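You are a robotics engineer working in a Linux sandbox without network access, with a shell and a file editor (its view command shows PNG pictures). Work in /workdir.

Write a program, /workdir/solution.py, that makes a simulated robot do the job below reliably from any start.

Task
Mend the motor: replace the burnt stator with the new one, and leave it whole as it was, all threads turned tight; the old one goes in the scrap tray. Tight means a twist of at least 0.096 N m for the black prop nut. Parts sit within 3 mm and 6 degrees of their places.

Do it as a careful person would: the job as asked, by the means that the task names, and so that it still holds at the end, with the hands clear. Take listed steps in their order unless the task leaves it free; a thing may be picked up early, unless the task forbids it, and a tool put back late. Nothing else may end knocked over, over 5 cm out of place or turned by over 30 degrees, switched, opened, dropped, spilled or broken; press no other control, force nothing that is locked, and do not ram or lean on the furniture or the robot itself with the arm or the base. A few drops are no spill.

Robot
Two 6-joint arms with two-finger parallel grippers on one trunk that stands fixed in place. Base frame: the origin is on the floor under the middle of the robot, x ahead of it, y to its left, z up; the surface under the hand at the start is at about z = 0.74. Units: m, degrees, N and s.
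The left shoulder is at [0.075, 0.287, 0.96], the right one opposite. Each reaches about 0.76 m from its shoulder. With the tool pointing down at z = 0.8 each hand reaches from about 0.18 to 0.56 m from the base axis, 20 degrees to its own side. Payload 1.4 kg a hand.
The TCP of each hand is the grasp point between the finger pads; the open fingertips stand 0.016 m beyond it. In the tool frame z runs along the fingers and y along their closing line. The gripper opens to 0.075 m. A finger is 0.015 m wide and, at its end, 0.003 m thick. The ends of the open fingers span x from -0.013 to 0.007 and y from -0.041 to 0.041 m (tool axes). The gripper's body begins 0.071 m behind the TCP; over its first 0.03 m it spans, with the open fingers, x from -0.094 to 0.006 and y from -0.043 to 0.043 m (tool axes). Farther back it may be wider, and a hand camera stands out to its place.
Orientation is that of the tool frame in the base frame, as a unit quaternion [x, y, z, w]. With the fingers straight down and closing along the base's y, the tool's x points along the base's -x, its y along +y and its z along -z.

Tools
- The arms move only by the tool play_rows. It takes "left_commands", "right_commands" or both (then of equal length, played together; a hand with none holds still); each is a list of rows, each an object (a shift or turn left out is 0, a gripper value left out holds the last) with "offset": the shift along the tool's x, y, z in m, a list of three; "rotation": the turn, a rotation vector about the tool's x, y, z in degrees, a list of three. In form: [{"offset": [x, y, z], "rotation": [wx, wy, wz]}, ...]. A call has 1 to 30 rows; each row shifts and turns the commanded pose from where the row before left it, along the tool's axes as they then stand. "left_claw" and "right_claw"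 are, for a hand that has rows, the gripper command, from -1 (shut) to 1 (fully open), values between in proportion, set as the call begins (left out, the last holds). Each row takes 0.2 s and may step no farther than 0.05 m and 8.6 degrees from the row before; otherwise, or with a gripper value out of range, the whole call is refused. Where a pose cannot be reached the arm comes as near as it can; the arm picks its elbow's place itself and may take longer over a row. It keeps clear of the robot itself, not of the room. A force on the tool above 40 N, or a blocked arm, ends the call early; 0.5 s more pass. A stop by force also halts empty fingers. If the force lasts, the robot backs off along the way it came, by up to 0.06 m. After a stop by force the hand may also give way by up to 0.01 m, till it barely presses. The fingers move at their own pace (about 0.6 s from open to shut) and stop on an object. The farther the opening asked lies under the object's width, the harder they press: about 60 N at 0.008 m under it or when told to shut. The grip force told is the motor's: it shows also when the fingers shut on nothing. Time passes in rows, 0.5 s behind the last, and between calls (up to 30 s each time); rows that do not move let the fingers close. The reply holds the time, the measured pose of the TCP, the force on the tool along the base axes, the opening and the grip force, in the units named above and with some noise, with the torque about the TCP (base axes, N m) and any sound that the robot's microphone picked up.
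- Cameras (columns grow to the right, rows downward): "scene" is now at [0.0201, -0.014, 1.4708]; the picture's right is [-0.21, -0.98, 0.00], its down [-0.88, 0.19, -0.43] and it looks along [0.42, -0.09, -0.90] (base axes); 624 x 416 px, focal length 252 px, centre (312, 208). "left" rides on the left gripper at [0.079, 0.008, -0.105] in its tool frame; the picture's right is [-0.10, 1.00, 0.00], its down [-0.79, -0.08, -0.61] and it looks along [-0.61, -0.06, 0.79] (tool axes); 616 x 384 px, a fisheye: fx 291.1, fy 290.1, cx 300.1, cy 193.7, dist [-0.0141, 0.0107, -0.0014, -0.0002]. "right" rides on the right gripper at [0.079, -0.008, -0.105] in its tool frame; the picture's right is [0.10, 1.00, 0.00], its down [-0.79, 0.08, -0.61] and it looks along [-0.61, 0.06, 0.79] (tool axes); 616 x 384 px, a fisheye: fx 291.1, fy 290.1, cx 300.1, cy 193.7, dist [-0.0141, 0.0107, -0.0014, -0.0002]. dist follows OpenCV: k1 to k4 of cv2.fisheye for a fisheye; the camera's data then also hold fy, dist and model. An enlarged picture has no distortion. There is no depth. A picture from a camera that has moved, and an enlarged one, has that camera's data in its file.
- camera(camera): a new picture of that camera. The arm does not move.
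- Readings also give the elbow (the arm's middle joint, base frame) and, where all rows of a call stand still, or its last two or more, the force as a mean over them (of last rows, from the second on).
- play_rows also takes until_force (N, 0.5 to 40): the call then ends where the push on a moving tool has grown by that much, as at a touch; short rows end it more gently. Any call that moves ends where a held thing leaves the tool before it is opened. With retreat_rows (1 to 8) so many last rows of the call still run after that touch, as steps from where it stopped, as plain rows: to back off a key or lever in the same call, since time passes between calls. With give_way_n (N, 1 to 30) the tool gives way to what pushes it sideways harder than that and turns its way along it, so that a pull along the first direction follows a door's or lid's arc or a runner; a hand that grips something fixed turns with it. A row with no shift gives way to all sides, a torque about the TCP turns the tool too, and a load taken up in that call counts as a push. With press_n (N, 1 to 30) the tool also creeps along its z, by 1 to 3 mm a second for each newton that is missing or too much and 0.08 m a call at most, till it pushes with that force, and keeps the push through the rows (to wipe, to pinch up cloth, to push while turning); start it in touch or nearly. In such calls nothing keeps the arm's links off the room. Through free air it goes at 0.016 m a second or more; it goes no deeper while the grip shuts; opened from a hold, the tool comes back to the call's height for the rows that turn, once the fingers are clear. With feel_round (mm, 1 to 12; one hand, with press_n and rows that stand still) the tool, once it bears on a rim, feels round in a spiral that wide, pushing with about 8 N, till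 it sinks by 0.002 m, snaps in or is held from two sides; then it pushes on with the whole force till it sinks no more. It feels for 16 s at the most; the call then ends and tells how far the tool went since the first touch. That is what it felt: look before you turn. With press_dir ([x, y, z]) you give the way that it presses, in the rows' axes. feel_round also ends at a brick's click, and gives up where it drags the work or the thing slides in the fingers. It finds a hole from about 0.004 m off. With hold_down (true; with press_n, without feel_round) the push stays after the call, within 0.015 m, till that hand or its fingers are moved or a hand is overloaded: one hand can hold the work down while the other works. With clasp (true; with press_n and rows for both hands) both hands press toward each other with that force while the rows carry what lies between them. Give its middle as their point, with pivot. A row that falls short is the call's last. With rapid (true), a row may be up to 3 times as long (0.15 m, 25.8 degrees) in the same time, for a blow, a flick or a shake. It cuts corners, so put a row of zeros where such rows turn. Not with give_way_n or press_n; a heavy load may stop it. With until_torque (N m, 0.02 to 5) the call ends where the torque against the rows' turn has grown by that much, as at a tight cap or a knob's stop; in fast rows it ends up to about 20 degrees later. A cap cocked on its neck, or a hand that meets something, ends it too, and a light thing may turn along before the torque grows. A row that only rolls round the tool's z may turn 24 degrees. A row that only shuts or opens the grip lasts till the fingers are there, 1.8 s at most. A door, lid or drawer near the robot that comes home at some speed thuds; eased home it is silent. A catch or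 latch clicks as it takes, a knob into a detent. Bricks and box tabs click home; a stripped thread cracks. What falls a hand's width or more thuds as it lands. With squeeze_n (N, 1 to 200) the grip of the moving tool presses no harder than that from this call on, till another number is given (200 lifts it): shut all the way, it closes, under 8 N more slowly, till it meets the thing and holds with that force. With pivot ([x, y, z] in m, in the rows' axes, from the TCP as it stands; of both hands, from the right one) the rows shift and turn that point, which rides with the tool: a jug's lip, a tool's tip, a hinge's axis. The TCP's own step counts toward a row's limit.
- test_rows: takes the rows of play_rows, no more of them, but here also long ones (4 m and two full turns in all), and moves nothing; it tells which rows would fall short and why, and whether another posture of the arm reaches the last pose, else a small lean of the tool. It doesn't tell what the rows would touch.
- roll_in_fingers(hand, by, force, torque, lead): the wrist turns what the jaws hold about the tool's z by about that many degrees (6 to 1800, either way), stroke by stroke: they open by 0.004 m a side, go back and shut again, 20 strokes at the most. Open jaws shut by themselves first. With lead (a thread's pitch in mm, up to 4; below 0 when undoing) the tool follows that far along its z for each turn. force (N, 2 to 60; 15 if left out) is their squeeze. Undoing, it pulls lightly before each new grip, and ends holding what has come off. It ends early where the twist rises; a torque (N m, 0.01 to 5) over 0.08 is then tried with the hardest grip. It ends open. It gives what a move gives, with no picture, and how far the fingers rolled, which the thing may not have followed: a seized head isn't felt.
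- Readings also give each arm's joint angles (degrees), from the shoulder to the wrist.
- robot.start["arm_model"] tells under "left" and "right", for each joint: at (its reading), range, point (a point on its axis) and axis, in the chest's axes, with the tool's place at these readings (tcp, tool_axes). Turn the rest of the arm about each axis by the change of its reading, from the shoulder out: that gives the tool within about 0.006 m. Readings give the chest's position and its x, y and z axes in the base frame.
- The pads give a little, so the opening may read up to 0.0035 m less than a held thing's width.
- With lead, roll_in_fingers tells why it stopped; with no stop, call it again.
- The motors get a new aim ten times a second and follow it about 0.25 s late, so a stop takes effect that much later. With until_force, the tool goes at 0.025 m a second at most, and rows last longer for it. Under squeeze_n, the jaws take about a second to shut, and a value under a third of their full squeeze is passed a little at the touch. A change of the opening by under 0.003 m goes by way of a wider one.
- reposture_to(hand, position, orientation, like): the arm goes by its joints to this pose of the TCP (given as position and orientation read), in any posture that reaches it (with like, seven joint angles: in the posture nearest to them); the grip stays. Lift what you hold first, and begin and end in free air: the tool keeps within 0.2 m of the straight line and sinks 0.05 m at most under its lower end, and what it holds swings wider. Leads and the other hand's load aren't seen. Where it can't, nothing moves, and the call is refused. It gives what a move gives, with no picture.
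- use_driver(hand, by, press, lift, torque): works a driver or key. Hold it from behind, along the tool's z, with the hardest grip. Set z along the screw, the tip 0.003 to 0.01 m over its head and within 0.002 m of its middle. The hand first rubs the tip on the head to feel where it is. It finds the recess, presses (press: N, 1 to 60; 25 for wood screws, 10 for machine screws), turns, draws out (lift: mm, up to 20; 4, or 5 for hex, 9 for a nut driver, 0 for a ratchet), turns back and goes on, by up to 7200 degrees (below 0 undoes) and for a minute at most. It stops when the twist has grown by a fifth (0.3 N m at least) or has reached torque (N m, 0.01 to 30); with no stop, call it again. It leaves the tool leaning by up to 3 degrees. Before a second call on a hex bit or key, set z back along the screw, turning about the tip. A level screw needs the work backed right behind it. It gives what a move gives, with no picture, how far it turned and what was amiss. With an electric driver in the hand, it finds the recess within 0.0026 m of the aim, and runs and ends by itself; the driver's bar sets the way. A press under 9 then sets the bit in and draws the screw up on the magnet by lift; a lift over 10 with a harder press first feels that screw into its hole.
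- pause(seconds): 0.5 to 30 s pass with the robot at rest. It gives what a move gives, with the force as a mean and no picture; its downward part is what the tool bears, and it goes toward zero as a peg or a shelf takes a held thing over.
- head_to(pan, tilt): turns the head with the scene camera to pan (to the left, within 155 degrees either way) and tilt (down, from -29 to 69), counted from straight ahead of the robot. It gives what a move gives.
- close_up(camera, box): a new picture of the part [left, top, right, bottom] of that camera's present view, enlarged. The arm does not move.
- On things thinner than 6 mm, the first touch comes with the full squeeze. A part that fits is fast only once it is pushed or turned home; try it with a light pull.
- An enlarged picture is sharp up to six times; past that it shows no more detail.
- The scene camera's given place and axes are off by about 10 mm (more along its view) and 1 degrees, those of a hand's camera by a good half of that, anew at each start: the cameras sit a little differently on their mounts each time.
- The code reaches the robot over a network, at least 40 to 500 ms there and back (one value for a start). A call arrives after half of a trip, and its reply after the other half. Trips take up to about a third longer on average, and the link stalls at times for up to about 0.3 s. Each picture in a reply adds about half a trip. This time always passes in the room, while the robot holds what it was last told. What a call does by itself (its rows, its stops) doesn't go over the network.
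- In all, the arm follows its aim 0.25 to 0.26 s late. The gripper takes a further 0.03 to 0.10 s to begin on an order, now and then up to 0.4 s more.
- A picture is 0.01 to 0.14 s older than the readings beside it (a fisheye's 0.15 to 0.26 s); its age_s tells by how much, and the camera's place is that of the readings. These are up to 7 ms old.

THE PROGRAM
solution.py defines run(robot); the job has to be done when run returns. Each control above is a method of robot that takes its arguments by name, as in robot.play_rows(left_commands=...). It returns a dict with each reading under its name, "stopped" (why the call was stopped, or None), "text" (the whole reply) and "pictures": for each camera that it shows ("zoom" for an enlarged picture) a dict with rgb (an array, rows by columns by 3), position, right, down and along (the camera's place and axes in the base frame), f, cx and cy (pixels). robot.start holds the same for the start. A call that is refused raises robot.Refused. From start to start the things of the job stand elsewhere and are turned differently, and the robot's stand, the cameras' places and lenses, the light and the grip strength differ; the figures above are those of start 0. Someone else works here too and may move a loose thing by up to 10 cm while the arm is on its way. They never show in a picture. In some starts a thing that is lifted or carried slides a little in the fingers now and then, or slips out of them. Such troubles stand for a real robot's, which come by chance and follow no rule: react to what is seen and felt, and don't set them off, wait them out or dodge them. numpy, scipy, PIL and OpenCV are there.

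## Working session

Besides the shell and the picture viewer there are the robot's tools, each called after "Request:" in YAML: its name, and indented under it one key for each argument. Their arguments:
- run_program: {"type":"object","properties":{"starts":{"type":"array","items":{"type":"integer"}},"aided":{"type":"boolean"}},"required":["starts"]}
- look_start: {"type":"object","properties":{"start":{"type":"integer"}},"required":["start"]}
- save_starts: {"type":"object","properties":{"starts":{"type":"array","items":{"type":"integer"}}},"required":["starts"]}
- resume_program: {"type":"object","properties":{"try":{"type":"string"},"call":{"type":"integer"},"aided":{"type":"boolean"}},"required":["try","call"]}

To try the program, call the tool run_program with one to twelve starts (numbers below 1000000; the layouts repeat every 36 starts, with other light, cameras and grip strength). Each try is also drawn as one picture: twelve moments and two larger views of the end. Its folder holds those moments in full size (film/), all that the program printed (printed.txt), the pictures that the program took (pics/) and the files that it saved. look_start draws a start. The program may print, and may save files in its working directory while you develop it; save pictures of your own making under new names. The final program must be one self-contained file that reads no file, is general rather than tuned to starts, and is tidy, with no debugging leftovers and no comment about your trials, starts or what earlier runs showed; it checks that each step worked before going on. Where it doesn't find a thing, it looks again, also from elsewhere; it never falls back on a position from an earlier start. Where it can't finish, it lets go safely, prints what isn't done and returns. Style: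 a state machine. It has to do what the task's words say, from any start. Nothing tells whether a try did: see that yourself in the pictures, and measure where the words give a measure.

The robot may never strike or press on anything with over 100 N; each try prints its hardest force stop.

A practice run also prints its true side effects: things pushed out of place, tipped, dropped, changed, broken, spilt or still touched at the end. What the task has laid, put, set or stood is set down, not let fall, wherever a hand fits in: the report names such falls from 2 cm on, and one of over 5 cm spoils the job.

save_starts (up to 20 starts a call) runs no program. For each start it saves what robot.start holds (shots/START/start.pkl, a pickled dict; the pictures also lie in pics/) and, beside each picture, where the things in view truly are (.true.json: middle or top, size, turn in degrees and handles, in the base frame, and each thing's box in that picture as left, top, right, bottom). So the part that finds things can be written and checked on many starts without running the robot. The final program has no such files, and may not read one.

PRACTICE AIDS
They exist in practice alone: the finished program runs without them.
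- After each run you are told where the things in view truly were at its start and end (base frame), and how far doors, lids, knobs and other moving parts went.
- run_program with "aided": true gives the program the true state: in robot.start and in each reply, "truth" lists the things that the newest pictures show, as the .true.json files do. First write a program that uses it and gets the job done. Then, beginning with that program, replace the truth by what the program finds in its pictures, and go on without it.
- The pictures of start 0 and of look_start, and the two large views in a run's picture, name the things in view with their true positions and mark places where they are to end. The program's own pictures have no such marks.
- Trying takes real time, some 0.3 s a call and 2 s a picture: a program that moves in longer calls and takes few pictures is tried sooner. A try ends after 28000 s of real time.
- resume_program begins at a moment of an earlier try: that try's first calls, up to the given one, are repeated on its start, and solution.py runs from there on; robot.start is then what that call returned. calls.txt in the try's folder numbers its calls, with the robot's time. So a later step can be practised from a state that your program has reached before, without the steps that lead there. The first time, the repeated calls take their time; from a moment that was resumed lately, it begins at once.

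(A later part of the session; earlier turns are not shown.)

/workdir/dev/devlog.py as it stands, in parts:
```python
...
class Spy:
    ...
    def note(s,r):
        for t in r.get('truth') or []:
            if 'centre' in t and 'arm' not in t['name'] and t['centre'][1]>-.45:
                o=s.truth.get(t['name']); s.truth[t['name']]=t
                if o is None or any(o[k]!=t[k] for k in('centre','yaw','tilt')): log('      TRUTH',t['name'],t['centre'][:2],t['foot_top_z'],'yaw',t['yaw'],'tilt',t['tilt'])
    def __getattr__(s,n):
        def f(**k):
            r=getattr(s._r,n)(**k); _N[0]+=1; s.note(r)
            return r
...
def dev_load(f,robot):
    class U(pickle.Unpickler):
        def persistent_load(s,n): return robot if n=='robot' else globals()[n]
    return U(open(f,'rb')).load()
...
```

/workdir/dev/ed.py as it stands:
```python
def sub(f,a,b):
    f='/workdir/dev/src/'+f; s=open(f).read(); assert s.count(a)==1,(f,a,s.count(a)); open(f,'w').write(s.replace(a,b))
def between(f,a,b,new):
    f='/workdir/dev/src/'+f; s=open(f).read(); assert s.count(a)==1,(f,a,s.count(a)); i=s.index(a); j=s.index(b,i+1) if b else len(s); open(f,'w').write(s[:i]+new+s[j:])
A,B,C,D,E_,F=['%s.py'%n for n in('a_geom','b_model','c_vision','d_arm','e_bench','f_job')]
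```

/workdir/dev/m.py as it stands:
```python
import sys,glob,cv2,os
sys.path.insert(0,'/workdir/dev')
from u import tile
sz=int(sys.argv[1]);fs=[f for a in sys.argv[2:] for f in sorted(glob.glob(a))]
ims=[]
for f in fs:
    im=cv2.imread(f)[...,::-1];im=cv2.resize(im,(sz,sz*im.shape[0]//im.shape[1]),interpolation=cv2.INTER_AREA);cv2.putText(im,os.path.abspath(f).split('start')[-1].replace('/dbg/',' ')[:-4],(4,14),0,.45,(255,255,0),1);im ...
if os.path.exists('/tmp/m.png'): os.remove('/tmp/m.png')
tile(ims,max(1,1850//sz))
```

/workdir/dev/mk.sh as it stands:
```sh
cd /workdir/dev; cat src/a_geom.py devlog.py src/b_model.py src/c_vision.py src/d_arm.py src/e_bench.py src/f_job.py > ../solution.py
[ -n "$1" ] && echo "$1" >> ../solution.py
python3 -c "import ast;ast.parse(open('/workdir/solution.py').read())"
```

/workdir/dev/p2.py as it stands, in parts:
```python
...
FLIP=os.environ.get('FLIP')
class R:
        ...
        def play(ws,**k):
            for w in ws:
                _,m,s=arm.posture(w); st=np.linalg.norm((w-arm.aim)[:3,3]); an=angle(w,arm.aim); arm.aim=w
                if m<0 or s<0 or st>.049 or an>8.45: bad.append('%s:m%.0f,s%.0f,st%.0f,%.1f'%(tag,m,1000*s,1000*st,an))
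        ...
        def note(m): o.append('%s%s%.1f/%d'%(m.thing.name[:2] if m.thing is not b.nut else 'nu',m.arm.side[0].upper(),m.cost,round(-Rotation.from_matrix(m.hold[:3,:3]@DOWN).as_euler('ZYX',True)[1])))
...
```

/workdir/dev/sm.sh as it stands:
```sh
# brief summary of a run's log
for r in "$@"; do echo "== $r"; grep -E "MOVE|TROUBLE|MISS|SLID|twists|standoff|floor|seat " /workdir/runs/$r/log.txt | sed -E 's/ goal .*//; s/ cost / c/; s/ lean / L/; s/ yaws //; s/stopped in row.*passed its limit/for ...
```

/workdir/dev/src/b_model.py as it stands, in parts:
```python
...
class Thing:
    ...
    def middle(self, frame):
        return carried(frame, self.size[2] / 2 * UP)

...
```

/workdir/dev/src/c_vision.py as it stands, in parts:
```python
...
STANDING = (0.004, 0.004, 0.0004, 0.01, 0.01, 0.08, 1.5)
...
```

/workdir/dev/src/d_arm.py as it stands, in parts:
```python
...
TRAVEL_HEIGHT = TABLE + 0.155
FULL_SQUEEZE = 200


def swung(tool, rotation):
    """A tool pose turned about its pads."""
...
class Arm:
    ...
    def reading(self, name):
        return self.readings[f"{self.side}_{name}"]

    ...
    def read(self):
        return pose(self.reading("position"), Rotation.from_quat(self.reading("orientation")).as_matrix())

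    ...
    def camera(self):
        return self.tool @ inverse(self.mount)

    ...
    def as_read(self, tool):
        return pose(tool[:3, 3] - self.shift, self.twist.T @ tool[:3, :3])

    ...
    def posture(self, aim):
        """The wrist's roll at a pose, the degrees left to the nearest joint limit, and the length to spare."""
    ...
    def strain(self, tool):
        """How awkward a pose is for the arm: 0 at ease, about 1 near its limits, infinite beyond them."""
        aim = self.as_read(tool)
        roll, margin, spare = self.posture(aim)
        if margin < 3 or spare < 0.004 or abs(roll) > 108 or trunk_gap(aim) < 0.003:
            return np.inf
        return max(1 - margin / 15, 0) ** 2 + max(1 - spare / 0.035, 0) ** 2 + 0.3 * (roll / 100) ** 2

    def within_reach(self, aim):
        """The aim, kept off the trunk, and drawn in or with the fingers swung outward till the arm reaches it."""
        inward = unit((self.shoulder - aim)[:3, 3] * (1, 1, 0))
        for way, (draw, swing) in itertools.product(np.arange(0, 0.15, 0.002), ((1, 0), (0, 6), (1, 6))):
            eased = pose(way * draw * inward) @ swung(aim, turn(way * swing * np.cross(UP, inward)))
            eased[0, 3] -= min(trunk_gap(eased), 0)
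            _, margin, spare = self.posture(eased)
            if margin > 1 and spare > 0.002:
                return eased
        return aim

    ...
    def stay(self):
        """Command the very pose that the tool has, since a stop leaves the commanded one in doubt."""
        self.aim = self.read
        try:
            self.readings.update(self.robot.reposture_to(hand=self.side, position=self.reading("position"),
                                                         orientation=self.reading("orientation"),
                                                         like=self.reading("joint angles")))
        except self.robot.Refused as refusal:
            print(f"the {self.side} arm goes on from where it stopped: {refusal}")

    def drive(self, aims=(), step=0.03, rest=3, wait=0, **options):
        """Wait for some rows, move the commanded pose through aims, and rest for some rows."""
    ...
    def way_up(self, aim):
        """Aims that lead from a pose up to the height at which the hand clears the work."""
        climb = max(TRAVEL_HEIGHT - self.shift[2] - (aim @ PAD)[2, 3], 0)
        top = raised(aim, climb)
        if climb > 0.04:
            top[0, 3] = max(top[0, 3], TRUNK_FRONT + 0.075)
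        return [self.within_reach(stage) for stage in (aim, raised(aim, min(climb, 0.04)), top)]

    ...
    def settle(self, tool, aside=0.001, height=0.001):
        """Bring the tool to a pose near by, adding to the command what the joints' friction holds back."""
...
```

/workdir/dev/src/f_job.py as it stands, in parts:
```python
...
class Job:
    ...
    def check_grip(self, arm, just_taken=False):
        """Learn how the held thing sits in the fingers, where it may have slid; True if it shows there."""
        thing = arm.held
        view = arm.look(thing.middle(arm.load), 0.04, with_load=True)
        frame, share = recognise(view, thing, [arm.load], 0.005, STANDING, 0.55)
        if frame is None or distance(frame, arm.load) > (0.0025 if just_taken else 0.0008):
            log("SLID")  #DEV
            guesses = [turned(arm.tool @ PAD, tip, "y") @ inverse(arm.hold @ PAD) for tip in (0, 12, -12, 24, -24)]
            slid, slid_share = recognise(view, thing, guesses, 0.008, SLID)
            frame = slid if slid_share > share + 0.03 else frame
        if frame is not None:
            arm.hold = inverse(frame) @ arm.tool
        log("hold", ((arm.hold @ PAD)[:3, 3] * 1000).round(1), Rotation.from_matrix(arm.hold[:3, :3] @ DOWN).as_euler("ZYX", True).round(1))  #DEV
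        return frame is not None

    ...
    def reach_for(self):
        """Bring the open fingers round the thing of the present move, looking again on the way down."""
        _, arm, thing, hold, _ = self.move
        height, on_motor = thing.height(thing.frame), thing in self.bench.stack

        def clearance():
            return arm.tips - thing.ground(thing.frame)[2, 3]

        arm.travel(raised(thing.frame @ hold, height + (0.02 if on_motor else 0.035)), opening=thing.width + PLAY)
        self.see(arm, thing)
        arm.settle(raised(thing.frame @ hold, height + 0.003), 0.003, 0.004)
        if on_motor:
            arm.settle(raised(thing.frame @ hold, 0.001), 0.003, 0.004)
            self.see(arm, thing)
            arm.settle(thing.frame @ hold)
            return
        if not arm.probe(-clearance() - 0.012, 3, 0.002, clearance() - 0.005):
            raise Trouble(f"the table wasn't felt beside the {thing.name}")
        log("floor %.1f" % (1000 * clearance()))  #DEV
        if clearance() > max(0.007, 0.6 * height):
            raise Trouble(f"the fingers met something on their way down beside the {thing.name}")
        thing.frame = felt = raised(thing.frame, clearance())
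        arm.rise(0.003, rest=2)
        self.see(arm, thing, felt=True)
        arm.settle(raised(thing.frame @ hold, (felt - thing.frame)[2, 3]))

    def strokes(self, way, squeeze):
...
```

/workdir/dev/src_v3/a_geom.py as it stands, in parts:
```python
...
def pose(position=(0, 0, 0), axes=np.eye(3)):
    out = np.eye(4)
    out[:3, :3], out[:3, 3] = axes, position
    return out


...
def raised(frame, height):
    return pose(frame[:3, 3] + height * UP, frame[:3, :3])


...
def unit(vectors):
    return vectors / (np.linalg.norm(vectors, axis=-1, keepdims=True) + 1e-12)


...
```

```bash
cd /workdir/dev && cat > e1.py <<'E'
from ed import *
sub(F,'''        arm.settle(raised(thing.frame @ hold, (felt - thing.frame)[2, 3]))
''','''        grip = raised(thing.frame @ hold, (felt - thing.frame)[2, 3])
        arm.settle(raised(grip, 0.0025), 0.0015, 0.003)
        arm.settle(grip)
''')
sub(F,"[arm.load], 0.005, STANDING, 0.55)","[arm.load], 0.005 if just_taken else 0.002, STANDING, 0.55)")
E
./py e1.py; sh sm.sh 032_start42 | cut -c1-200; grep -n "TROUBLE" ../runs/032_start42/log.txt | cut -c1-150; head -10 ../runs/032_start42/log.txt | grep -E "tray|leaflet|stand"
```

```text
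== 032_start42

[7] MOVE spinner right c0.40 L5[7, 0]; floor -0.1;
[39] MOVE prop nut right c0.21 L5[7, 7]; SLID;
[146] MOVE prop nut right c0.40 L6[67, 0]; floor -1.5;
[164] MOVE collar right c0.57 L5[7, 45]; floor -0.8;
[194] MOVE propeller right c0.28 L5[7, 20]; floor -0.3;
[227] MOVE bell right c0.33 L5[7, 0]; floor -0.9;
[258] MOVE burnt stator right c4.88 L5[7, 45]; floor -0.2;
[289] MOVE burnt stator right c2.78 L35[14, 10]; floor -1.2;
[306] TROUBLE the scrap tray doesn't show where it was;
[312] MOVE burnt stator right c0.68 L35[15, 1]; floor -8.8;
[333] MOVE burnt stator right c2.72 L35[0, 39]; floor 0.6;
[356] TROUBLE the right arm stopped: stopped in row 19 (right hand): the arm was blocked; the commanded pose is now the measured one;
[356] MOVE burnt stator right c0.57 L34[-1, -31];
[358] TROUBLE the place meant for the burnt stator isn't bare;
[358] MOVE burnt stator right c0.84 L34[-1, -16]; floor -13.2;
[380] MOVE burnt stator right c3.22 L35[-15, 9]; floor -1.0; floor -0.2;
[418] MOVE new stator left c2.84 L15[-30, -30];
[423] MOVE new stator left c2.80 L15[-30, -30]; floor -2.0; floor -0.6;
[458] MOVE new stator right c0.13 L10[30, 37];
[460] TROUBLE the new stator doesn't show where it was;
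[462] MOVE new stator right c0.42 L15[16, 37]; floor -0.9; SLID; seat 0.3; standoff 0.1 yaw -0.4;
[522] MOVE bell right c0.06 L5[15, 22]; floor -0.1; seat -1.0; standoff -0.0 yaw -0.5;
[564] MOVE propeller right c0.11 L5[20, 7]; floor -2.3; seat 0.5; standoff -0.8 yaw -0.2;
[608] MOVE collar right c0.11 L5[44, 7]; floor 2.9; seat -1.1; standoff -1.5 yaw 0.6; standoff prop yaw -0.4;
[647] MOVE prop nut right c0.19 L5[-14, 52]; floor 0.4; seat -0.8; standoff 6.0 yaw -0.0; standoff prop yaw -0.4;
[691] MOVE prop nut right c0.22 L5[7, 7]; twists [0.24, 0.52]; standoff prop yaw -0.3;
[791] MOVE spinner right c0.10 L5[16, 22]; floor 2.4; seat -2.2;
[827] TROUBLE the spinner wasn't heard to snap on;
[828] MOVE spinner right c0.37 L5[15, 15]; floor -1.4;
[845] MOVE spinner right c0.14 L5[46, 52]; floor 2.4; seat 0.2; standoff -0.1 yaw 0.0; standoff prop yaw -0.4; standoff prop yaw -0.4;
527:[306] TROUBLE the scrap tray doesn't show where it was
612:[356] TROUBLE the right arm stopped: stopped in row 19 (right hand): the arm was blocked; the commanded pose is now the measured one
621:[358] TROUBLE the place meant for the burnt stator isn't bare
792:[460] TROUBLE the new stator doesn't show where it was
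1397:[827] TROUBLE the spinner wasn't heard to snap on
[0]       TRUTH motor test stand [0.475, -0.211] [0.74, 0.856] yaw -173.0 tilt 0
[0]       TRUTH scrap tray [0.608, -0.047] [0.74, 0.764] yaw -170.0 tilt 0
[0]       TRUTH motor leaflet [0.72, -0.312] [0.74, 1.005] yaw -137.0 tilt 0
```

```bash
cd /workdir && grep -E "recognise scrap" runs/032_start42/log.txt | cut -c1-150; sed -n '523,527p;596,622p' runs/032_start42/log.txt | cut -c1-210; cd dev;  python3 m.py 400 '../runs/032_start42/dbg/306_scrap*.jpg' '../runs/032_start42/dbg/3[59]?_scrap*.jpg' '../runs/032_start42/dbg/003_scrap*.jpg'
```

```text
[3] recognise scrap tray q0.98 c0.99 [613.4 -37.1 744. ] d [-6.6  0.4  4. ] yaw 10.0 tilt 0.8
[306] recognise scrap tray q0.12 c0.19 [626.8 -61.3 730.4] d [ 10.6 -23.9  -9.6] yaw 13.0 tilt 1.3
[312] recognise scrap tray q1.00 c0.99 [610.4 -48.2 740.8] d [ 12.9 -13.2   0.8] yaw 8.6 tilt 0.6
[402] recognise scrap tray q0.93 c1.00 [623.7 -47.8 729.5] d [ 12.3  -0.3 -10.5] yaw 9.3 tilt 2.3
[305]       TRUTH burnt stator [0.618, -0.027] [0.874, 0.896] yaw -138.0 tilt 9
 .305 r 24  t 519.5 p [605.  -39.3 819.4] lag [-4.6 -0.8 -5.1] [-0.3  1.4  0.6] F [2.49, 1.01, -1.02] Tz 0.01 w 33.7 53.9 
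[306]       TRUTH burnt stator [0.618, -0.027] [0.874, 0.895] yaw -138.0 tilt 9
[306] recognise scrap tray q0.12 c0.19 [626.8 -61.3 730.4] d [ 10.6 -23.9  -9.6] yaw 13.0 tilt 1.3
[306] TROUBLE the scrap tray doesn't show where it was
 .346 r 3  t 590.6 p [422.5  -1.4 740.8] lag [-1.5 -1.2 -1. ] [ 0.1  0.4 -0.2] F [-0.33, -0.51, -0.33] Tz -0.01 w 49.5 0.0 
 .347 r 3  t 591.8 p [424.9   0.8 742.7] lag [ 0.2  0.5 -0. ] [ 0.4 -0.1 -0.1] F [-0.61, -0.71, -0.04] Tz 0.0 w 49.5 0.1 
 .348 r 3  t 593.0 p [424.6   0.5 742.6] lag [ 0.9  1.  -0.1] [ 0.3  0.  -0.1] F [0.57, 0.51, 0.02] Tz -0.02 w 49.5 0.0 
 .349 r 3  t 594.2 p [422.3  -1.6 741.2] lag [-0.6 -0.4 -1.5] [-0.   0.4 -0.2] F [1.2, 1.3, -0.79] Tz -0.03 w 49.5 0.0 
 .350 r 3  t 595.4 p [422.4  -1.4 741.2] lag [-1.2 -0.7 -1.5] [ 0.   0.3 -0.1] F [-0.08, -0.01, -0.72] Tz 0.01 w 49.5 0.1 
 .351 r 3  t 596.5 p [422.5  -1.3 741.3] lag [-1.6 -1.1 -1.4] [ 0.1  0.3 -0.2] F [-0.28, -0.22, -0.36] Tz 0.03 w 49.5 0.1 
[352]       TRUTH burnt stator [0.411, 0.003] [0.741, 0.758] yaw -149.0 tilt 2
 .352 r 2 {'squeeze_n': 200, 'right_claw': -1.0} t 597.7 p [425.   -0.8 742.8] lag [ 0.8 -0.6  0.1] [ 0.2  0.  -0.2] F [-1.0, -0.51, 0.41] Tz -0.05 w 34.0 53.5 
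[353]       TRUTH burnt stator [0.41, 0.002] [0.763, 0.78] yaw -149.0 tilt 1
 .353 r 6  t 599.5 p [424.   -1.5 765.7] lag [-0.2 -1.4 -2. ] [ 0.1  0.1 -0.3] F [0.21, 0.33, -1.27] Tz 0.01 w 34.0 54.1 
[354] recognise burnt stator q0.82 c1.00 [424.2  -1.6 754.7] d [ 1.8 -0.2  0.8] yaw 30.2 tilt 1.6
[354] hold [-0.1 -0.1 11. ] [-31.1 -34.2   2. ]
[354] STATE lay_down burnt stator cpu 40
[355]       TRUTH burnt stator [0.62, -0.047] [0.874, 0.898] yaw -111.0 tilt 10
 .355 r 19  t 604.6 p [603.9 -51.1 819.1] lag [-5.6 -2.5 -5.7] [-0.8  1.4 -0.8] F [2.39, 0.92, -0.98] Tz 0.04 w 34.0 54.0 stops so far: 1 | stopped in row 19 (right hand): the arm was blocked; the commanded pos
[356]       TRUTH burnt stator [0.595, -0.057] [0.837, 0.856] yaw -112.0 tilt 4
[356] TROUBLE the right arm stopped: stopped in row 19 (right hand): the arm was blocked; the commanded pose is now the measured one
[356] STATE recover burnt stator cpu 40
[356] STATE set_aside burnt stator cpu 40
[356] MOVE burnt stator right cost 0.57 lean 34 yaws [-1, -31] goal [ 0.3925 -0.295   0.74  ] 0
[356] STATE lay_down burnt stator cpu 40
[357]       TRUTH burnt stator [0.345, -0.305] [0.794, 0.813] yaw -179.0 tilt 5
 .357 r 22  t 610.5 p [ 385.9 -293.2  819.1] lag [-6.4  1.8 -1.7] [0.5 1.2 0.8] F [-0.95, -0.32, -0.46] Tz 0.04 w 34.0 54.1 stops so far: 1
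[358]       TRUTH burnt stator [0.348, -0.305] [0.796, 0.814] yaw -179.0 tilt 4
[358] bare 108 72
[358] TROUBLE the place meant for the burnt stator isn't bare
[358] STATE recover burnt stator cpu 40
```

View /tmp/m.png

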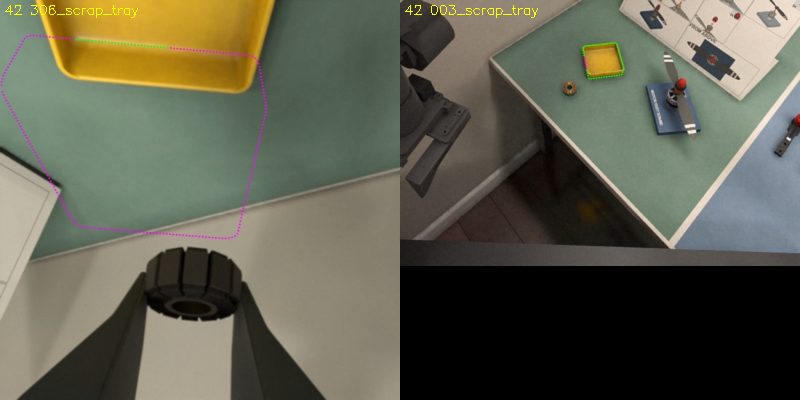

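```bash
cd /workdir && ls runs/032_start42; grep -E "^ *(305|355|356|401) " runs/032_start42/calls.txt | cut -c1-400; grep -E "^ \.40[0-9] |^\[40[0-9]\]" runs/032_start42/log.txt | cut -c1-170 | head -20; ls runs/032_start42/st | tr '\n' ' '
```

```text
calls.txt
cases.pkl
dbg
film
film.png
log.txt
pics
printed.txt
solution.py
st
305 519.5 s play_rows
355 604.6 s play_rows
356 605.4 s reposture_to
401 676.5 s play_rows
[400] recognise burnt stator q0.85 c0.98 [ 432.9 -326.9  750.2] d [-0.4 -0.4 -0.1] yaw 14.1 tilt 1.0
[400] hold [-0.2  0.1 11.1] [-28.7 -35.8  -0.9]
[400] STATE lay_down burnt stator cpu 46
[401]       TRUTH burnt stator [0.586, -0.054] [0.824, 0.842] yaw -141.0 tilt 2
 .401 r 24  t 676.5 p [601.1 -51.1 826.1] lag [-2.2 -2.3  1. ] [-0.3  0.2 -0.6] F [0.15, 0.29, -0.08] Tz -0.05 w 33.7 54.1 stops so far: 1
[402] recognise scrap tray q0.93 c1.00 [623.7 -47.8 729.5] d [ 12.3  -0.3 -10.5] yaw 9.3 tilt 2.3
[403] recognise burnt stator q0.82 c0.99 [601.2 -51.  815. ] d [ 0.1  0.1 -0.1] yaw 37.9 tilt 0.6
[403] hold [-0.3  0.1 11.2] [-28.7 -36.1  -0.9]
[404]       TRUTH burnt stator [0.596, -0.053] [0.775, 0.792] yaw -140.0 tilt 2
 .404 r 7  t 679.1 p [611.8 -49.7 776. ] lag [-3.6 -0.9  1.4] [-0.4  0.6 -0.6] F [-1.29, -0.52, 0.32] Tz -0.04 w 33.7 54.2 stops so far: 1
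[405]       TRUTH burnt stator [0.598, -0.054] [0.753, 0.771] yaw -140.0 tilt 2
 .405 r 8  t 681.3 p [613.5 -50.7 754. ] lag [-1.9 -1.9  2.3] [-0.4  0.4 -0.5] F [-0.14, -0.07, 0.49] Tz -0.06 w 33.7 53.1 stops so far: 1
[406]       TRUTH burnt stator [0.598, -0.054] [0.751, 0.768] yaw -140.0 tilt 2
 .406 r 3  t 682.4 p [613.4 -50.1 751.1] lag [-1.9 -1.3  1.4] [-0.4  0.4 -0.5] F [-0.96, -0.36, 0.17] Tz -0.06 w 33.7 54.0 stops so far: 1
[407]       TRUTH burnt stator [0.598, -0.054] [0.749, 0.766] yaw -140.0 tilt 2
 .407 r 3  t 683.6 p [613.8 -49.7 749.3] lag [-1.5 -0.9  1.6] [-0.4  0.4 -0.5] F [-0.91, -0.09, 0.35] Tz -0.01 w 33.7 53.8 stops so far: 1
[408]       TRUTH burnt stator [0.598, -0.054] [0.747, 0.765] yaw -140.0 tilt 2
 .408 r 3  t 684.8 p [613.  -50.3 747.9] lag [-2.3 -1.4  2.1] [-0.3  0.3 -0.5] F [0.22, -0.07, 0.4] Tz -0.03 w 33.7 53.9 stops so far: 1
[409]       TRUTH burnt stator [0.598, -0.054] [0.745, 0.763] yaw -140.0 tilt 2
 .409 r 3  t 686.0 p [613.5 -50.6 745.9] lag [-1.8 -1.7  2.1] [-0.3  0.3 -0.5] F [-0.82, -0.11, 0.39] Tz -0.01 w 33.7 54.0 stops so far: 1
0000.pkl 0003.pkl 0007.pkl 0022.pkl 0037.pkl 0039.pkl 0146.pkl 0162.pkl 0164.pkl 0177.pkl 0192.pkl 0194.pkl 0209.pkl 0225.pkl 0227.pkl 0242.pkl 0256.pkl 0258.pkl 0272.pkl 0287.pkl 0289.pkl 0304.pkl 0306.pkl 0312.pkl 0331.pkl 0333.pkl 0354.pkl 0356.pkl 0358.pkl 0378.pkl 0380.pkl 0400.pkl 0416.pkl 0418.pkl 0422.pkl 0423.pkl 0442.pkl 0456.pkl 0458.pkl 0460.pkl 0462.pkl 0480.pkl 0520.pkl 0522.pkl 0537.pkl 0562.pkl 0564.pkl 0582.pkl 0606.pkl 0608.pkl 0622.pkl 0645.pkl 0647.pkl 0662.pkl 0689.pkl 0691.pkl 0789.pkl 0791.pkl 0804.pkl 0827.pkl 0828.pkl 0843.pkl 0845.pkl 0859.pkl 0889.pkl 0891.pkl 
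```

```bash
cd /workdir/dev && cat > x7.py <<'E'
def run(robot):
    robot=Spy(robot)
    job=dev_load('/workdir/runs/032_start42/st/0304.pkl',robot)
    _,arm,thing,_,goal=job.move
    def rep(tag):
        r=robot.camera(camera='right')
        t=[t for t in r['truth'] if t['name']=='burnt stator']
        e=(np.r_[t[0]['centre'][:2],np.mean(t[0]['foot_top_z'])]-thing.middle(arm.load))*1000 if t else None
        print(tag,'q',arm.reading('joint angles'),'spare aim %.1f read %.1f'%(1000*arm.posture(arm.aim)[2],1000*arm.posture(arm.read)[2]),'lag',((arm.read-arm.aim)[:3,3]*1000).round(1),'err',e.round(0) if t else None,t and t[0]['tilt'])
    rep('start')
    tool=raised(goal,0.07)@arm.hold
    for a in arm.way_up(arm.aim)[1:]+arm.way_up(arm.as_read(tool))[::-1]:
        arm.drive([a]); rep('way')
    inward=unit((arm.shoulder-arm.aim)[:3,3]*(1,1,0))
    for k in [1]*6+[-1]*7:
        try: arm.drive([pose(0.005*k*inward)@arm.aim])
        except Trouble as e: print(e)
        rep('in' if k>0 else 'out')
E
sh mk.sh "$(cat x7.py)"
```

```text
(no output)
```

Request:
resume_program:
  try: "032_start42"
  call: 304
  aided: true

```text
start 42: the program crashed; ended at 524 s after 9 calls; force stops 0; side effects: mr burnt is still touched; picture: runs/035_start42/film.png
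truly, at the start (base frame, m): motor test stand middle [0.475, -0.211, 0.798], turned -173.0 degrees; stator middle [0.519, 0.037, 0.748], turned -133.0 degrees; motor bell middle [0.475, -0.211, 0.805], turned -173.0 degrees; long propeller middle [0.475, -0.211, 0.821], turned -83.0 degrees; black prop nut middle [0.475, -0.211, 0.841], turned -173.0 degrees; red spinner middle [0.475, -0.211, 0.858], turned -173.0 degrees; burnt stator middle [0.475, -0.211, 0.794], turned -173.0 degrees; scrap top [0.608, -0.047, 0.744], turned -170.0 degrees; red motor arm middle [0.41, -0.47, 0.76], turned -45.0 degrees; silver motor arm middle [0.367, -0.514, 0.76], turned -45.0 degrees; silver motor arm middle [0.323, -0.557, 0.76], turned -45.0 degrees; red motor arm middle [0.279, -0.601, 0.76], turned -45.0 degrees; blue flight controller middle [0.509, -0.577, 0.744], turned -135.0 degrees; scrap tray middle [0.608, -0.047, 0.752], turned -170.0 degrees; motor leaflet middle [0.72, -0.312, 0.873], turned -137.0 degrees; green canopy middle [0.46, -0.641, 0.75], turned -135.0 degrees
truly, at the end (base frame, m): motor test stand middle [0.475, -0.212, 0.798], turned -173.0 degrees; stator middle [0.519, 0.037, 0.748], turned -133.0 degrees; motor bell middle [0.35, -0.233, 0.751], turned -180.0 degrees; long propeller middle [0.426, -0.117, 0.745], turned -69.0 degrees; orange collar middle [0.275, -0.164, 0.744], turned -135.0 degrees; black prop nut middle [0.334, -0.076, 0.746], turned -141.0 degrees; red spinner middle [0.396, -0.062, 0.75], turned -180.0 degrees; burnt stator middle [0.595, -0.04, 0.898], turned -138.0 degrees; scrap top [0.608, -0.047, 0.744], turned -170.0 degrees; scrap tray middle [0.608, -0.047, 0.752], turned -170.0 degrees; motor leaflet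 middle [0.72, -0.312, 0.873], turned -137.0 degrees
start q [-3.8, 19.2, 0.0, 139.4, -5.7, 80.2, -18.1] spare aim 279.5 read 280.3 lag [-0.4 -0.1 -2.5] err [ -6. -13.  13.] 0
way q [-3.7, 10.8, 0.0, 136.9, 5.2, 80.2, -18.1] spare aim 268.6 read 270.6 lag [-1.5  0.6 -1.7] err [ -6. -13.  13.] 0
way q [-3.6, -0.7, 0.0, 125.0, 28.5, 80.2, -18.1] spare aim 224.2 read 224.7 lag [ 1.   0.9 -1.3] err [ -6. -14.  12.] 0
way q [25.8, 62.2, 0.0, 31.6, 57.0, 96.2, 10.5] spare aim 6.2 read 6.3 lag [-5.3 -2.5 -7.6] err [ 8.  9. 64.] 9
Traceback (most recent call last):
  File "solution.py", line 1775, in run
    arm.drive([a]); rep('way')
    ~~~~~~~~~^^^^^
  File "solution.py", line 879, in drive
    self.play(way[first:first + 30], **options)
    ~~~~~~~~~^^^^^^^^^^^^^^^^^^^^^^^^^^^^^^^^^^
  File "solution.py", line 857, in play
    raise Trouble(f"the {self.side} arm stopped: {stopped}")
<run_path>.Trouble: the right arm stopped: stopped in row 5 (right hand): the arm was blocked; the commanded pose is now the measured one
```

```bash
cd /workdir/dev && python3 - <<'E'
s=open('x7.py').read()
i=s.index("    for a in arm.way_up")
s=s[:i]+'''    A=arm.way_up(arm.aim)[1:]+arm.way_up(arm.as_read(tool))[::-1]
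    arm.drive(A[:2])
    inward=unit((arm.shoulder-A[2])[:3,3]*(1,1,0))
    def go(a,tag):
        try: arm.drive([a])
        except Trouble as e: print(str(e)[:70])
        rep(tag)
    for d in (100,60,40,30,20,10,0): go(pose(d/1000*inward)@A[2],'hi%d'%d)
    for d in (60,30,15,5,0): go(pose(d/1000*inward)@A[4],'lo%d'%d)
'''
s=s.replace("t and t[0]['tilt'])","t and t[0]['tilt'],'F',arm.reading('mean force'),'elb',arm.reading('elbow'))")
open('x7.py','w').write(s)
E
sh mk.sh "$(cat x7.py)"
```

```text
(no output)
```

Request:
resume_program:
  try: "032_start42"
  call: 304
  aided: true

```text
start 42: the program ran to its end; ended at 537 s after 26 calls; force stops 0; side effects: mr burnt is still touched; picture: runs/036_start42/film.png
truly, at the start (base frame, m): motor test stand middle [0.475, -0.211, 0.798], turned -173.0 degrees; stator middle [0.519, 0.037, 0.748], turned -133.0 degrees; motor bell middle [0.475, -0.211, 0.805], turned -173.0 degrees; long propeller middle [0.475, -0.211, 0.821], turned -83.0 degrees; black prop nut middle [0.475, -0.211, 0.841], turned -173.0 degrees; red spinner middle [0.475, -0.211, 0.858], turned -173.0 degrees; burnt stator middle [0.475, -0.211, 0.794], turned -173.0 degrees; scrap top [0.608, -0.047, 0.744], turned -170.0 degrees; red motor arm middle [0.41, -0.47, 0.76], turned -45.0 degrees; silver motor arm middle [0.367, -0.514, 0.76], turned -45.0 degrees; silver motor arm middle [0.323, -0.557, 0.76], turned -45.0 degrees; red motor arm middle [0.279, -0.601, 0.76], turned -45.0 degrees; blue flight controller middle [0.509, -0.577, 0.744], turned -135.0 degrees; scrap tray middle [0.608, -0.047, 0.752], turned -170.0 degrees; motor leaflet middle [0.72, -0.312, 0.873], turned -137.0 degrees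; green canopy middle [0.46, -0.641, 0.75], turned -135.0 degrees
truly, at the end (base frame, m): motor test stand middle [0.475, -0.212, 0.798], turned -173.0 degrees; stator middle [0.519, 0.037, 0.748], turned -133.0 degrees; motor bell middle [0.35, -0.233, 0.751], turned -180.0 degrees; long propeller middle [0.426, -0.117, 0.745], turned -69.0 degrees; orange collar middle [0.275, -0.164, 0.744], turned -135.0 degrees; black prop nut middle [0.334, -0.076, 0.746], turned -141.0 degrees; red spinner middle [0.396, -0.062, 0.75], turned -180.0 degrees; burnt stator middle [0.589, -0.042, 0.838], turned -139.0 degrees; scrap top [0.608, -0.047, 0.744], turned -170.0 degrees; scrap tray middle [0.608, -0.047, 0.752], turned -170.0 degrees; motor leaflet middle [0.72, -0.312, 0.873], turned -137.0 degrees
start q [-3.8, 19.2, 0.0, 139.4, -5.7, 80.2, -18.1] spare aim 279.5 read 280.3 lag [-0.4 -0.1 -2.5] err [ -6. -13.  13.] 0 F [-0.13, 0.48, -1.76] elb [0.166, -0.3071, 1.2089]
hi100 q [26.1, 30.3, 0.0, 86.2, 31.9, 96.2, 10.7] spare aim 99.0 read 99.6 lag [-0.   1.6  0.6] err [-11.  -2.  13.] 5 F [-1.48, -1.2, -0.74] elb [0.198, -0.232, 1.188]
hi60 q [26.1, 39.7, 0.0, 71.2, 37.6, 96.3, 10.8] spare aim 62.2 read 63.7 lag [-0.6  1.7  0.5] err [-12.  -1.  13.] 5 F [-2.46, -1.23, -1.06] elb [0.229, -0.217, 1.1629]
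hi40 q [26.1, 45.3, 0.0, 61.5, 41.8, 96.3, 10.8] spare aim 43.7 read 44.0 lag [-0.5  2.3  1.4] err [-13.  -1.  13.] 5 F [-2.65, -1.26, -1.15] elb [0.246, -0.209, 1.1462]
hi30 q [26.0, 48.2, 0.0, 56.4, 43.8, 96.3, 10.8] spare aim 34.4 read 35.3 lag [-0.2  1.8  0.7] err [-14.  -0.  12.] 5 F [-2.94, -1.26, -1.26] elb [0.2551, -0.205, 1.1361]
hi20 q [26.0, 51.6, 0.0, 50.2, 46.6, 96.3, 10.8] spare aim 24.9 read 25.9 lag [-0.5  1.8  1.2] err [-15.  -1.  12.] 5 F [-3.32, -1.65, -1.28] elb [0.2642, -0.1999, 1.1239]
hi10 q [26.1, 55.5, 0.0, 42.6, 50.1, 96.4, 10.8] spare aim 15.6 read 16.3 lag [-0.3  2.9  3.3] err [-15.  -2.  12.] 5 F [-1.36, -0.41, -0.03] elb [0.273, -0.195, 1.1091]
hi0 q [26.0, 61.8, 0.0, 31.3, 56.6, 96.4, 10.8] spare aim 6.2 read 6.0 lag [-3.9  0.8 -1.5] err [-12.   0.  24.] 6 F [1.1, 0.78, -0.29] elb [0.2871, -0.189, 1.0849]
lo60 q [26.1, 48.0, 0.0, 72.0, 30.8, 96.5, 10.8] spare aim 64.1 read 65.3 lag [1.3 2.  2.2] err [-54. -23. -33.] 7 F [-1.21, -0.48, -0.59] elb [0.2538, -0.2051, 1.137]
lo30 q [25.9, 56.5, 0.0, 56.5, 38.3, 96.5, 10.8] spare aim 34.8 read 35.2 lag [0.8 0.5 0.7] err [-13.  -1.  12.] 3 F [-2.11, -1.01, -0.25] elb [0.2761, -0.195, 1.1061]
lo15 q [25.9, 61.8, 0.0, 46.0, 43.2, 96.5, 10.9] spare aim 20.3 read 20.2 lag [1.7 1.4 2.5] err [-15.  -1.  11.] 3 F [-1.06, -0.47, 0.04] elb [0.287, -0.1899, 1.0848]
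lo5 q [25.9, 66.9, 0.0, 37.0, 47.8, 96.5, 10.9] spare aim 10.4 read 10.5 lag [-0.4  0.4 -2.5] err [-18.  -4.   8.] 3 F [0.93, 0.33, -0.61] elb [0.2961, -0.1852, 1.064]
lo0 q [25.9, 70.9, 0.0, 29.2, 52.5, 96.5, 10.9] spare aim 5.5 read 5.0 lag [-2.1 -0.7 -3.4] err [-15.  -1.  22.] 3 F [0.96, 0.66, -0.49] elb [0.302, -0.1821, 1.0469]
```

```bash
cd /workdir/dev && python3 - <<'E'
s=open('x7.py').read()
i=s.index("    for d in (100,60")
s=s[:i]+'''    for d in (5,10,20,40):
        go(pose(d/1000*inward)@A[2],'far>hi%d'%d)
        go(arm.aim,'   rest')
        go(pose(0.06*inward)@A[4],'   >lo60')
        go(pose(d/1000*inward)@A[2],'   >hi')
        go(pose(d/1000*inward)@A[4],'   >lo')
        go(A[1],'   >far')
        go(arm.aim,'   rest')
'''
s=s.replace(",'F',arm.reading('mean force'),'elb',arm.reading('elbow'))",")").replace("'q',arm.reading('joint angles'),","")
open('x7.py','w').write(s)
E
sh mk.sh "$(cat x7.py)"
```

```text
(no output)
```

Request:
resume_program:
  try: "032_start42"
  call: 304
  aided: true

```text
start 42: the program ran to its end; ended at 579 s after 58 calls; force stops 0; side effects: mr burnt is still touched; picture: runs/037_start42/film.png
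truly, at the start (base frame, m): motor test stand middle [0.475, -0.211, 0.798], turned -173.0 degrees; stator middle [0.519, 0.037, 0.748], turned -133.0 degrees; motor bell middle [0.475, -0.211, 0.805], turned -173.0 degrees; long propeller middle [0.475, -0.211, 0.821], turned -83.0 degrees; black prop nut middle [0.475, -0.211, 0.841], turned -173.0 degrees; red spinner middle [0.475, -0.211, 0.858], turned -173.0 degrees; burnt stator middle [0.475, -0.211, 0.794], turned -173.0 degrees; scrap top [0.608, -0.047, 0.744], turned -170.0 degrees; red motor arm middle [0.41, -0.47, 0.76], turned -45.0 degrees; silver motor arm middle [0.367, -0.514, 0.76], turned -45.0 degrees; silver motor arm middle [0.323, -0.557, 0.76], turned -45.0 degrees; red motor arm middle [0.279, -0.601, 0.76], turned -45.0 degrees; blue flight controller middle [0.509, -0.577, 0.744], turned -135.0 degrees; scrap tray middle [0.608, -0.047, 0.752], turned -170.0 degrees; motor leaflet middle [0.72, -0.312, 0.873], turned -137.0 degrees; green canopy middle [0.46, -0.641, 0.75], turned -135.0 degrees
truly, at the end (base frame, m): motor test stand middle [0.475, -0.212, 0.798], turned -173.0 degrees; stator middle [0.519, 0.037, 0.748], turned -133.0 degrees; motor bell middle [0.35, -0.233, 0.751], turned -180.0 degrees; long propeller middle [0.426, -0.117, 0.745], turned -69.0 degrees; orange collar middle [0.275, -0.164, 0.744], turned -135.0 degrees; black prop nut middle [0.334, -0.076, 0.746], turned -141.0 degrees; red spinner middle [0.396, -0.062, 0.75], turned -180.0 degrees; burnt stator middle [0.387, -0.31, 0.904], turned -136.0 degrees; scrap top [0.608, -0.047, 0.744], turned -170.0 degrees; red motor arm middle [0.41, -0.47, 0.76], turned -45.0 degrees; silver motor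 arm middle [0.367, -0.514, 0.76], turned -45.0 degrees; silver motor arm middle [0.323, -0.557, 0.76], turned -45.0 degrees; blue flight controller middle [0.509, -0.577, 0.744], turned -135.0 degrees; motor leaflet middle [0.72, -0.312, 0.873], turned -137.0 degrees; red motor arm middle [0.279, -0.601, 0.76], turned -45.0 degrees; green canopy middle [0.46, -0.641, 0.75], turned -135.0 degrees
start spare aim 279.5 read 280.3 lag [-0.4 -0.1 -2.5] err [ -6. -13.  13.] 0
far>hi5 spare aim 10.9 read 10.7 lag [-3.3 -0.2 -3. ] err [ 1.  4. 40.] 7
   rest spare aim 10.9 read 11.3 lag [-3.3 -0.7 -4.2] err [-17.  -4.   8.] 3
   >lo60 spare aim 64.1 read 65.4 lag [-4.8 -1.3 -1.8] err [-24. -10.  -2.] 4
   >hi spare aim 10.8 read 10.2 lag [-1.  -0.8 -3.1] err [-6.  3. 30.] 6
   >lo spare aim 10.5 read 10.3 lag [-2.4 -0.7  2. ] err [-18.  -4.  10.] 2
   >far spare aim 224.2 read 225.7 lag [-0.7 -0.8 -2.2] err [ -4. -15.  14.] 1
   rest spare aim 224.2 read 224.3 lag [ 1.1 -0.9 -0.4] err [ -6. -14.  12.] 1
far>hi10 spare aim 15.5 read 14.8 lag [-1.1  1.1 -1.7] err [-9.  1. 22.] 5
   rest spare aim 15.5 read 15.2 lag [-2.4  0.8 -3.7] err [-16.  -3.  10.] 3
   >lo60 spare aim 64.0 read 65.2 lag [-4.7 -1.5 -4.6] err [-10.  -0.  12.] 2
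   >hi spare aim 15.5 read 16.4 lag [0.4 0.8 1.8] err [-17.  -2.  10.] 4
   >lo spare aim 15.3 read 15.4 lag [-3.1 -0.6  0.4] err [-16.  -3.  10.] 2
   >far spare aim 224.0 read 225.6 lag [-0.1 -1.5 -1.8] err [ -6. -14.  12.] 1
   rest spare aim 224.0 read 225.4 lag [-0.  -1.5 -1.6] err [ -6. -14.  12.] 1
far>hi20 spare aim 25.2 read 24.6 lag [1.5 1.8 4.2] err [-14.  -1.  12.] 4
   rest spare aim 25.2 read 24.2 lag [1.4 1.7 3.9] err [-14.  -2.  12.] 4
   >lo60 spare aim 64.4 read 66.0 lag [-4.4 -2.9 -4.7] err [-12.  -1.  10.] 2
   >hi spare aim 25.2 read 26.2 lag [0.5 0.3 2.5] err [-15.  -1.  12.] 4
   >lo spare aim 25.5 read 26.9 lag [-3.5 -0.4  0.6] err [-14.  -2.  11.] 2
   >far spare aim 224.4 read 224.6 lag [ 2.2 -1.2  0. ] err [ -6. -14.  12.] 1
   rest spare aim 224.4 read 224.8 lag [ 2.1 -1.2 -0.1] err [ -6. -14.  12.] 1
far>hi40 spare aim 43.9 read 43.5 lag [0.2 2.1 1.7] err [-13.  -1.  12.] 4
   rest spare aim 43.9 read 43.4 lag [0.3 2.1 1.7] err [-12.  -1.  12.] 4
   >lo60 spare aim 64.3 read 64.3 lag [-3.  0.  1.] err [-13.  -1.  12.] 2
   >hi spare aim 43.9 read 42.4 lag [ 0.5  2.5 -1.7] err [-12.  -2.  11.] 4
   >lo spare aim 44.8 read 44.3 lag [-3.3  0.1  1.8] err [-13.  -2.  11.] 2
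   >far spare aim 224.3 read 225.3 lag [ 0.8 -1.3 -0.8] err [ -6. -13.  12.] 1
   rest spare aim 224.3 read 225.4 lag [ 0.7 -1.2 -0.9] err [ -6. -14.  12.] 1
```

```bash
cd /workdir/dev && cat p2.py
```

```text
from h import *
import time
from multiprocessing import Pool
cv2.setNumThreads(1)
CH={int(f.split('start')[1].split('/')[0])%36:f for f in sorted(glob.glob('/workdir/runs/*/dbg/003_chart.pkl'))}
FLIP=os.environ.get('FLIP')
class R:
    Refused=KeyError
def one(k):
    r=R(); r.start=pickle.load(open('/workdir/shots/%d/start.pkl'%k,'rb')); job=Job(r); b=job.bench
    r.start['pictures']['scene']=pickle.load(open(CH[k],'rb'))[0]
    job.search(View(r.start['pictures']['scene']),job.missing); miss=[t.name for t in job.missing]
    j=json.load(open(glob.glob('/workdir/shots/%d/pics/*scene.true.json'%k)[0])); T={t['name']:t for t in (j if isinstance(j,list) else j['things'])}
    for f in glob.glob('/workdir/shots/%d/pics/*t.true.json'%k):
        j=json.load(open(f))
        for t in (j if isinstance(j,list) else j['things']): T.setdefault(t['name'],t)
    for th,n in ((b.stand,'motor test stand'),(b.tray,'scrap tray'),(b.new,'stator')):
        t=T.get(n,dict(centre=[.369,.311],yaw=0)); th.known or b.found(th,pose((*t['centre'][:2],TABLE),rot('z',t['yaw'])))
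    def chart():
        v=View(r.start['pictures']['scene']); b.chart(v); return v
    v=chart(); im=np.ascontiguousarray(r.start['pictures']['scene']['rgb']).copy()
    for q in v.pixels(carried(inverse(v.camera),b.walls[b.walls[:,2]<TABLE+.02])): cv2.circle(im,tuple(q.round().astype(int)),1,(255,0,0),-1)
    job.bring_out=lambda arm:None
    for a in job.arms: a.calibrated=True; a.aim=pose(REST_PLACES[a.side],tool_axes(-20))
    bad=[]
    def go(arm,tool,tag):
        aims=arm.way_up(arm.aim)[1:]+(arm.way_up(tool)[::-1] if tool is not None else [pose(REST_PLACES[arm.side],tool_axes(-20))])
        def play(ws,**k):
            for w in ws:
                _,m,s=arm.posture(w); st=np.linalg.norm((w-arm.aim)[:3,3]); an=angle(w,arm.aim); arm.aim=w
                if m<0 or s<0 or st>.049 or an>8.45: bad.append('%s:m%.0f,s%.0f,st%.0f,%.1f'%(tag,m,1000*s,1000*st,an))
        arm.play=play; arm.drive(aims)
    o=[]; t0=time.time()
    for _ in range(22):
        if FLIP and b.stack==[b.burnt]:
            for t in (b.nut,b.bell,b.new):
                t.frame=t.frame@t.lie(180); o.append('|'+t.name[:3])
                for _ in range(5):
                    if not tip_of(t.frame): break
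                    m=b.plan_righting(job.main,t)
                    if not m.arm: o.append('none'); break
                    o.append('%.1f/%.0f>%.0f'%(m.cost,lean_of(t.frame@m.hold),tilt(m.goal)))
                    go(m.arm,raised(t.frame@m.hold,t.height(t.frame)+.035),'a'); go(m.arm,t.frame@m.hold,'a'); go(m.arm,raised(m.goal,.07)@m.hold,'b'); go(m.arm,None,'w'); t.frame=t.rested(m.goal)
            break
        try: st=job.choose().__name__
        except Trouble as e: o.append(str(e)); break
        if st=='check': break
        m=job.move
        def note(m): o.append('%s%s%.1f/%d'%(m.thing.name[:2] if m.thing is not b.nut else 'nu',m.arm.side[0].upper(),m.cost,round(-Rotation.from_matrix(m.hold[:3,:3]@DOWN).as_euler('ZYX',True)[1])))
        if m.cost>1.2: note(m)
        go(m.arm,m.thing.frame@m.hold,m.thing.name[:2])
        if st=='tighten': job.tight=True; continue
        if st=='loosen':
            b.stack.pop(); m.arm.held=b.nut; m.arm.hold=m.hold; b.nut.known=False; job.set_aside(); m=job.move; m.arm.held=None
            if m.cost>1.2: note(m)
        elif m.thing in b.stack: b.stack.pop()
        go(m.arm,m.goal@m.hold,m.thing.name[:2]); go(m.arm,None,'w')
        m.thing.frame=m.goal; m.thing.known=True
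        if b.on_shaft(m.goal): b.stack.append(m.thing)
        else: cv2.polylines(im,[cv2.convexHull(v.pixels(carried(inverse(v.camera)@m.goal,m.thing.points)).round().astype(np.int32))],True,(0,255,255),1)
        chart()
    return '%d %.0fs %s %s'%(k,time.time()-t0,' '.join(o),(bad[:3]+miss) or ''),crop(im,v,b.stand.frame[:3,3],.36,300)
if __name__=='__main__':
    res=Pool(2).map(one,[int(a) for a in sys.argv[1:]] or sorted(CH))
    for s,_ in res: print(s)
    tile([i for _,i in res],6)
```

```bash
cd /workdir/dev && cat > e1.py <<'E'
from ed import *
sub(D,'''FULL_SQUEEZE = 200
''','''FULL_SQUEEZE = 200
# With less length than this to spare, the elbow is nearly straight and the tool strays from its readings.
AMPLE_SPARE = 0.025
''')
sub(D,'''        if margin < 3 or spare < 0.004 or''','''        if margin < 3 or spare < 0.008 or''')
sub(D,'''max(1 - spare / 0.035, 0) ** 2 +''','''3 * max(1 - spare / 0.04, 0) ** 2 +''')
sub(D,'''    def within_reach(self, aim):''','''    def within_reach(self, aim, least=0.002):''')
sub(D,'''            if margin > 1 and spare > 0.002:''','''            if margin > 1 and spare > least:''')
sub(D,'''            self.play(way[first:first + 30], **options)
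''','''            self.play(way[first:first + 30], **options)
        if len(way) > 4 + wait + rest and min(self.posture(end)[2] for end in (way[0], way[-1])) < 1.4 * AMPLE_SPARE:
            self.play(way[-1:] * 3)
''')
sub(D,'''[self.within_reach(stage) for stage''','''[self.within_reach(stage, AMPLE_SPARE) for stage''')
E
./py e1.py; python3 - <<'E'
s=open('/workdir/dev/p2.py').read()
i=s.index("        if FLIP and"); j=s.index("        try: st=job.choose")
s=s[:i]+s[j:]
s=s.replace("        if m.cost>1.2: note(m)\n        go","""        sp=min(m.arm.posture(f@m.hold)[2] for f in (m.thing.frame,m.goal))
        if m.cost>1.6 or sp<.025: note(m); o[-1]+='s%d'%(1000*sp) if sp<.03 else ''
        go""")
open('/workdir/dev/p2.py','w').write(s)
E
sh mk.sh 'DEV_TROUBLES=8'; time ./py p2.py
```

```text
0 13s nuR1.2/0 beR1.6/5 buR3.7/5 
1 13s buR4.4/10 neL3.6/20 
2 11s prR4.3/25 neL3.2/20 prR2.5/25 
3 12s buR4.0/20 
4 13s buR3.3/0 
5 8s  
6 18s buR4.6/5 buR2.5/35 neR1.9/25s18 
7 8s  
8 18s buR5.3/5 buL2.7/35s28 
9 10s  
10 11s neR5.3/-30 ['new stator']
11 12s  
12 11s neL5.4/43 
13 10s  
14 10s buR2.2/25s20 
15 18s buR4.5/0 buL1.8/30s27 
16 10s  
19 14s buR3.6/15 
20 8s  
21 9s buR4.6/10 
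22 10s buR4.4/15 buL1.7/30s28 
23 8s neR1.8/25 
24 7s  
25 10s neL14.1/-30 neL6.6/-20 ['new stator']
26 9s buR2.3/25s18 
27 7s  
28 8s buR4.1/5 neR1.4/25s24 
29 8s nuL1.2/0 beL1.6/15 neL2.3/-20 
30 8s  
31 9s buR3.4/5 
32 10s nuR1.6/20 buR3.5/10 nuR1.6/20 
33 16s buR6.2/15 buL2.9/40 neR6.6/46s17 
34 10s buR4.2/0 
35 7s  
real	4m25.295s
user	7m24.031s
sys	0m2.247s
```

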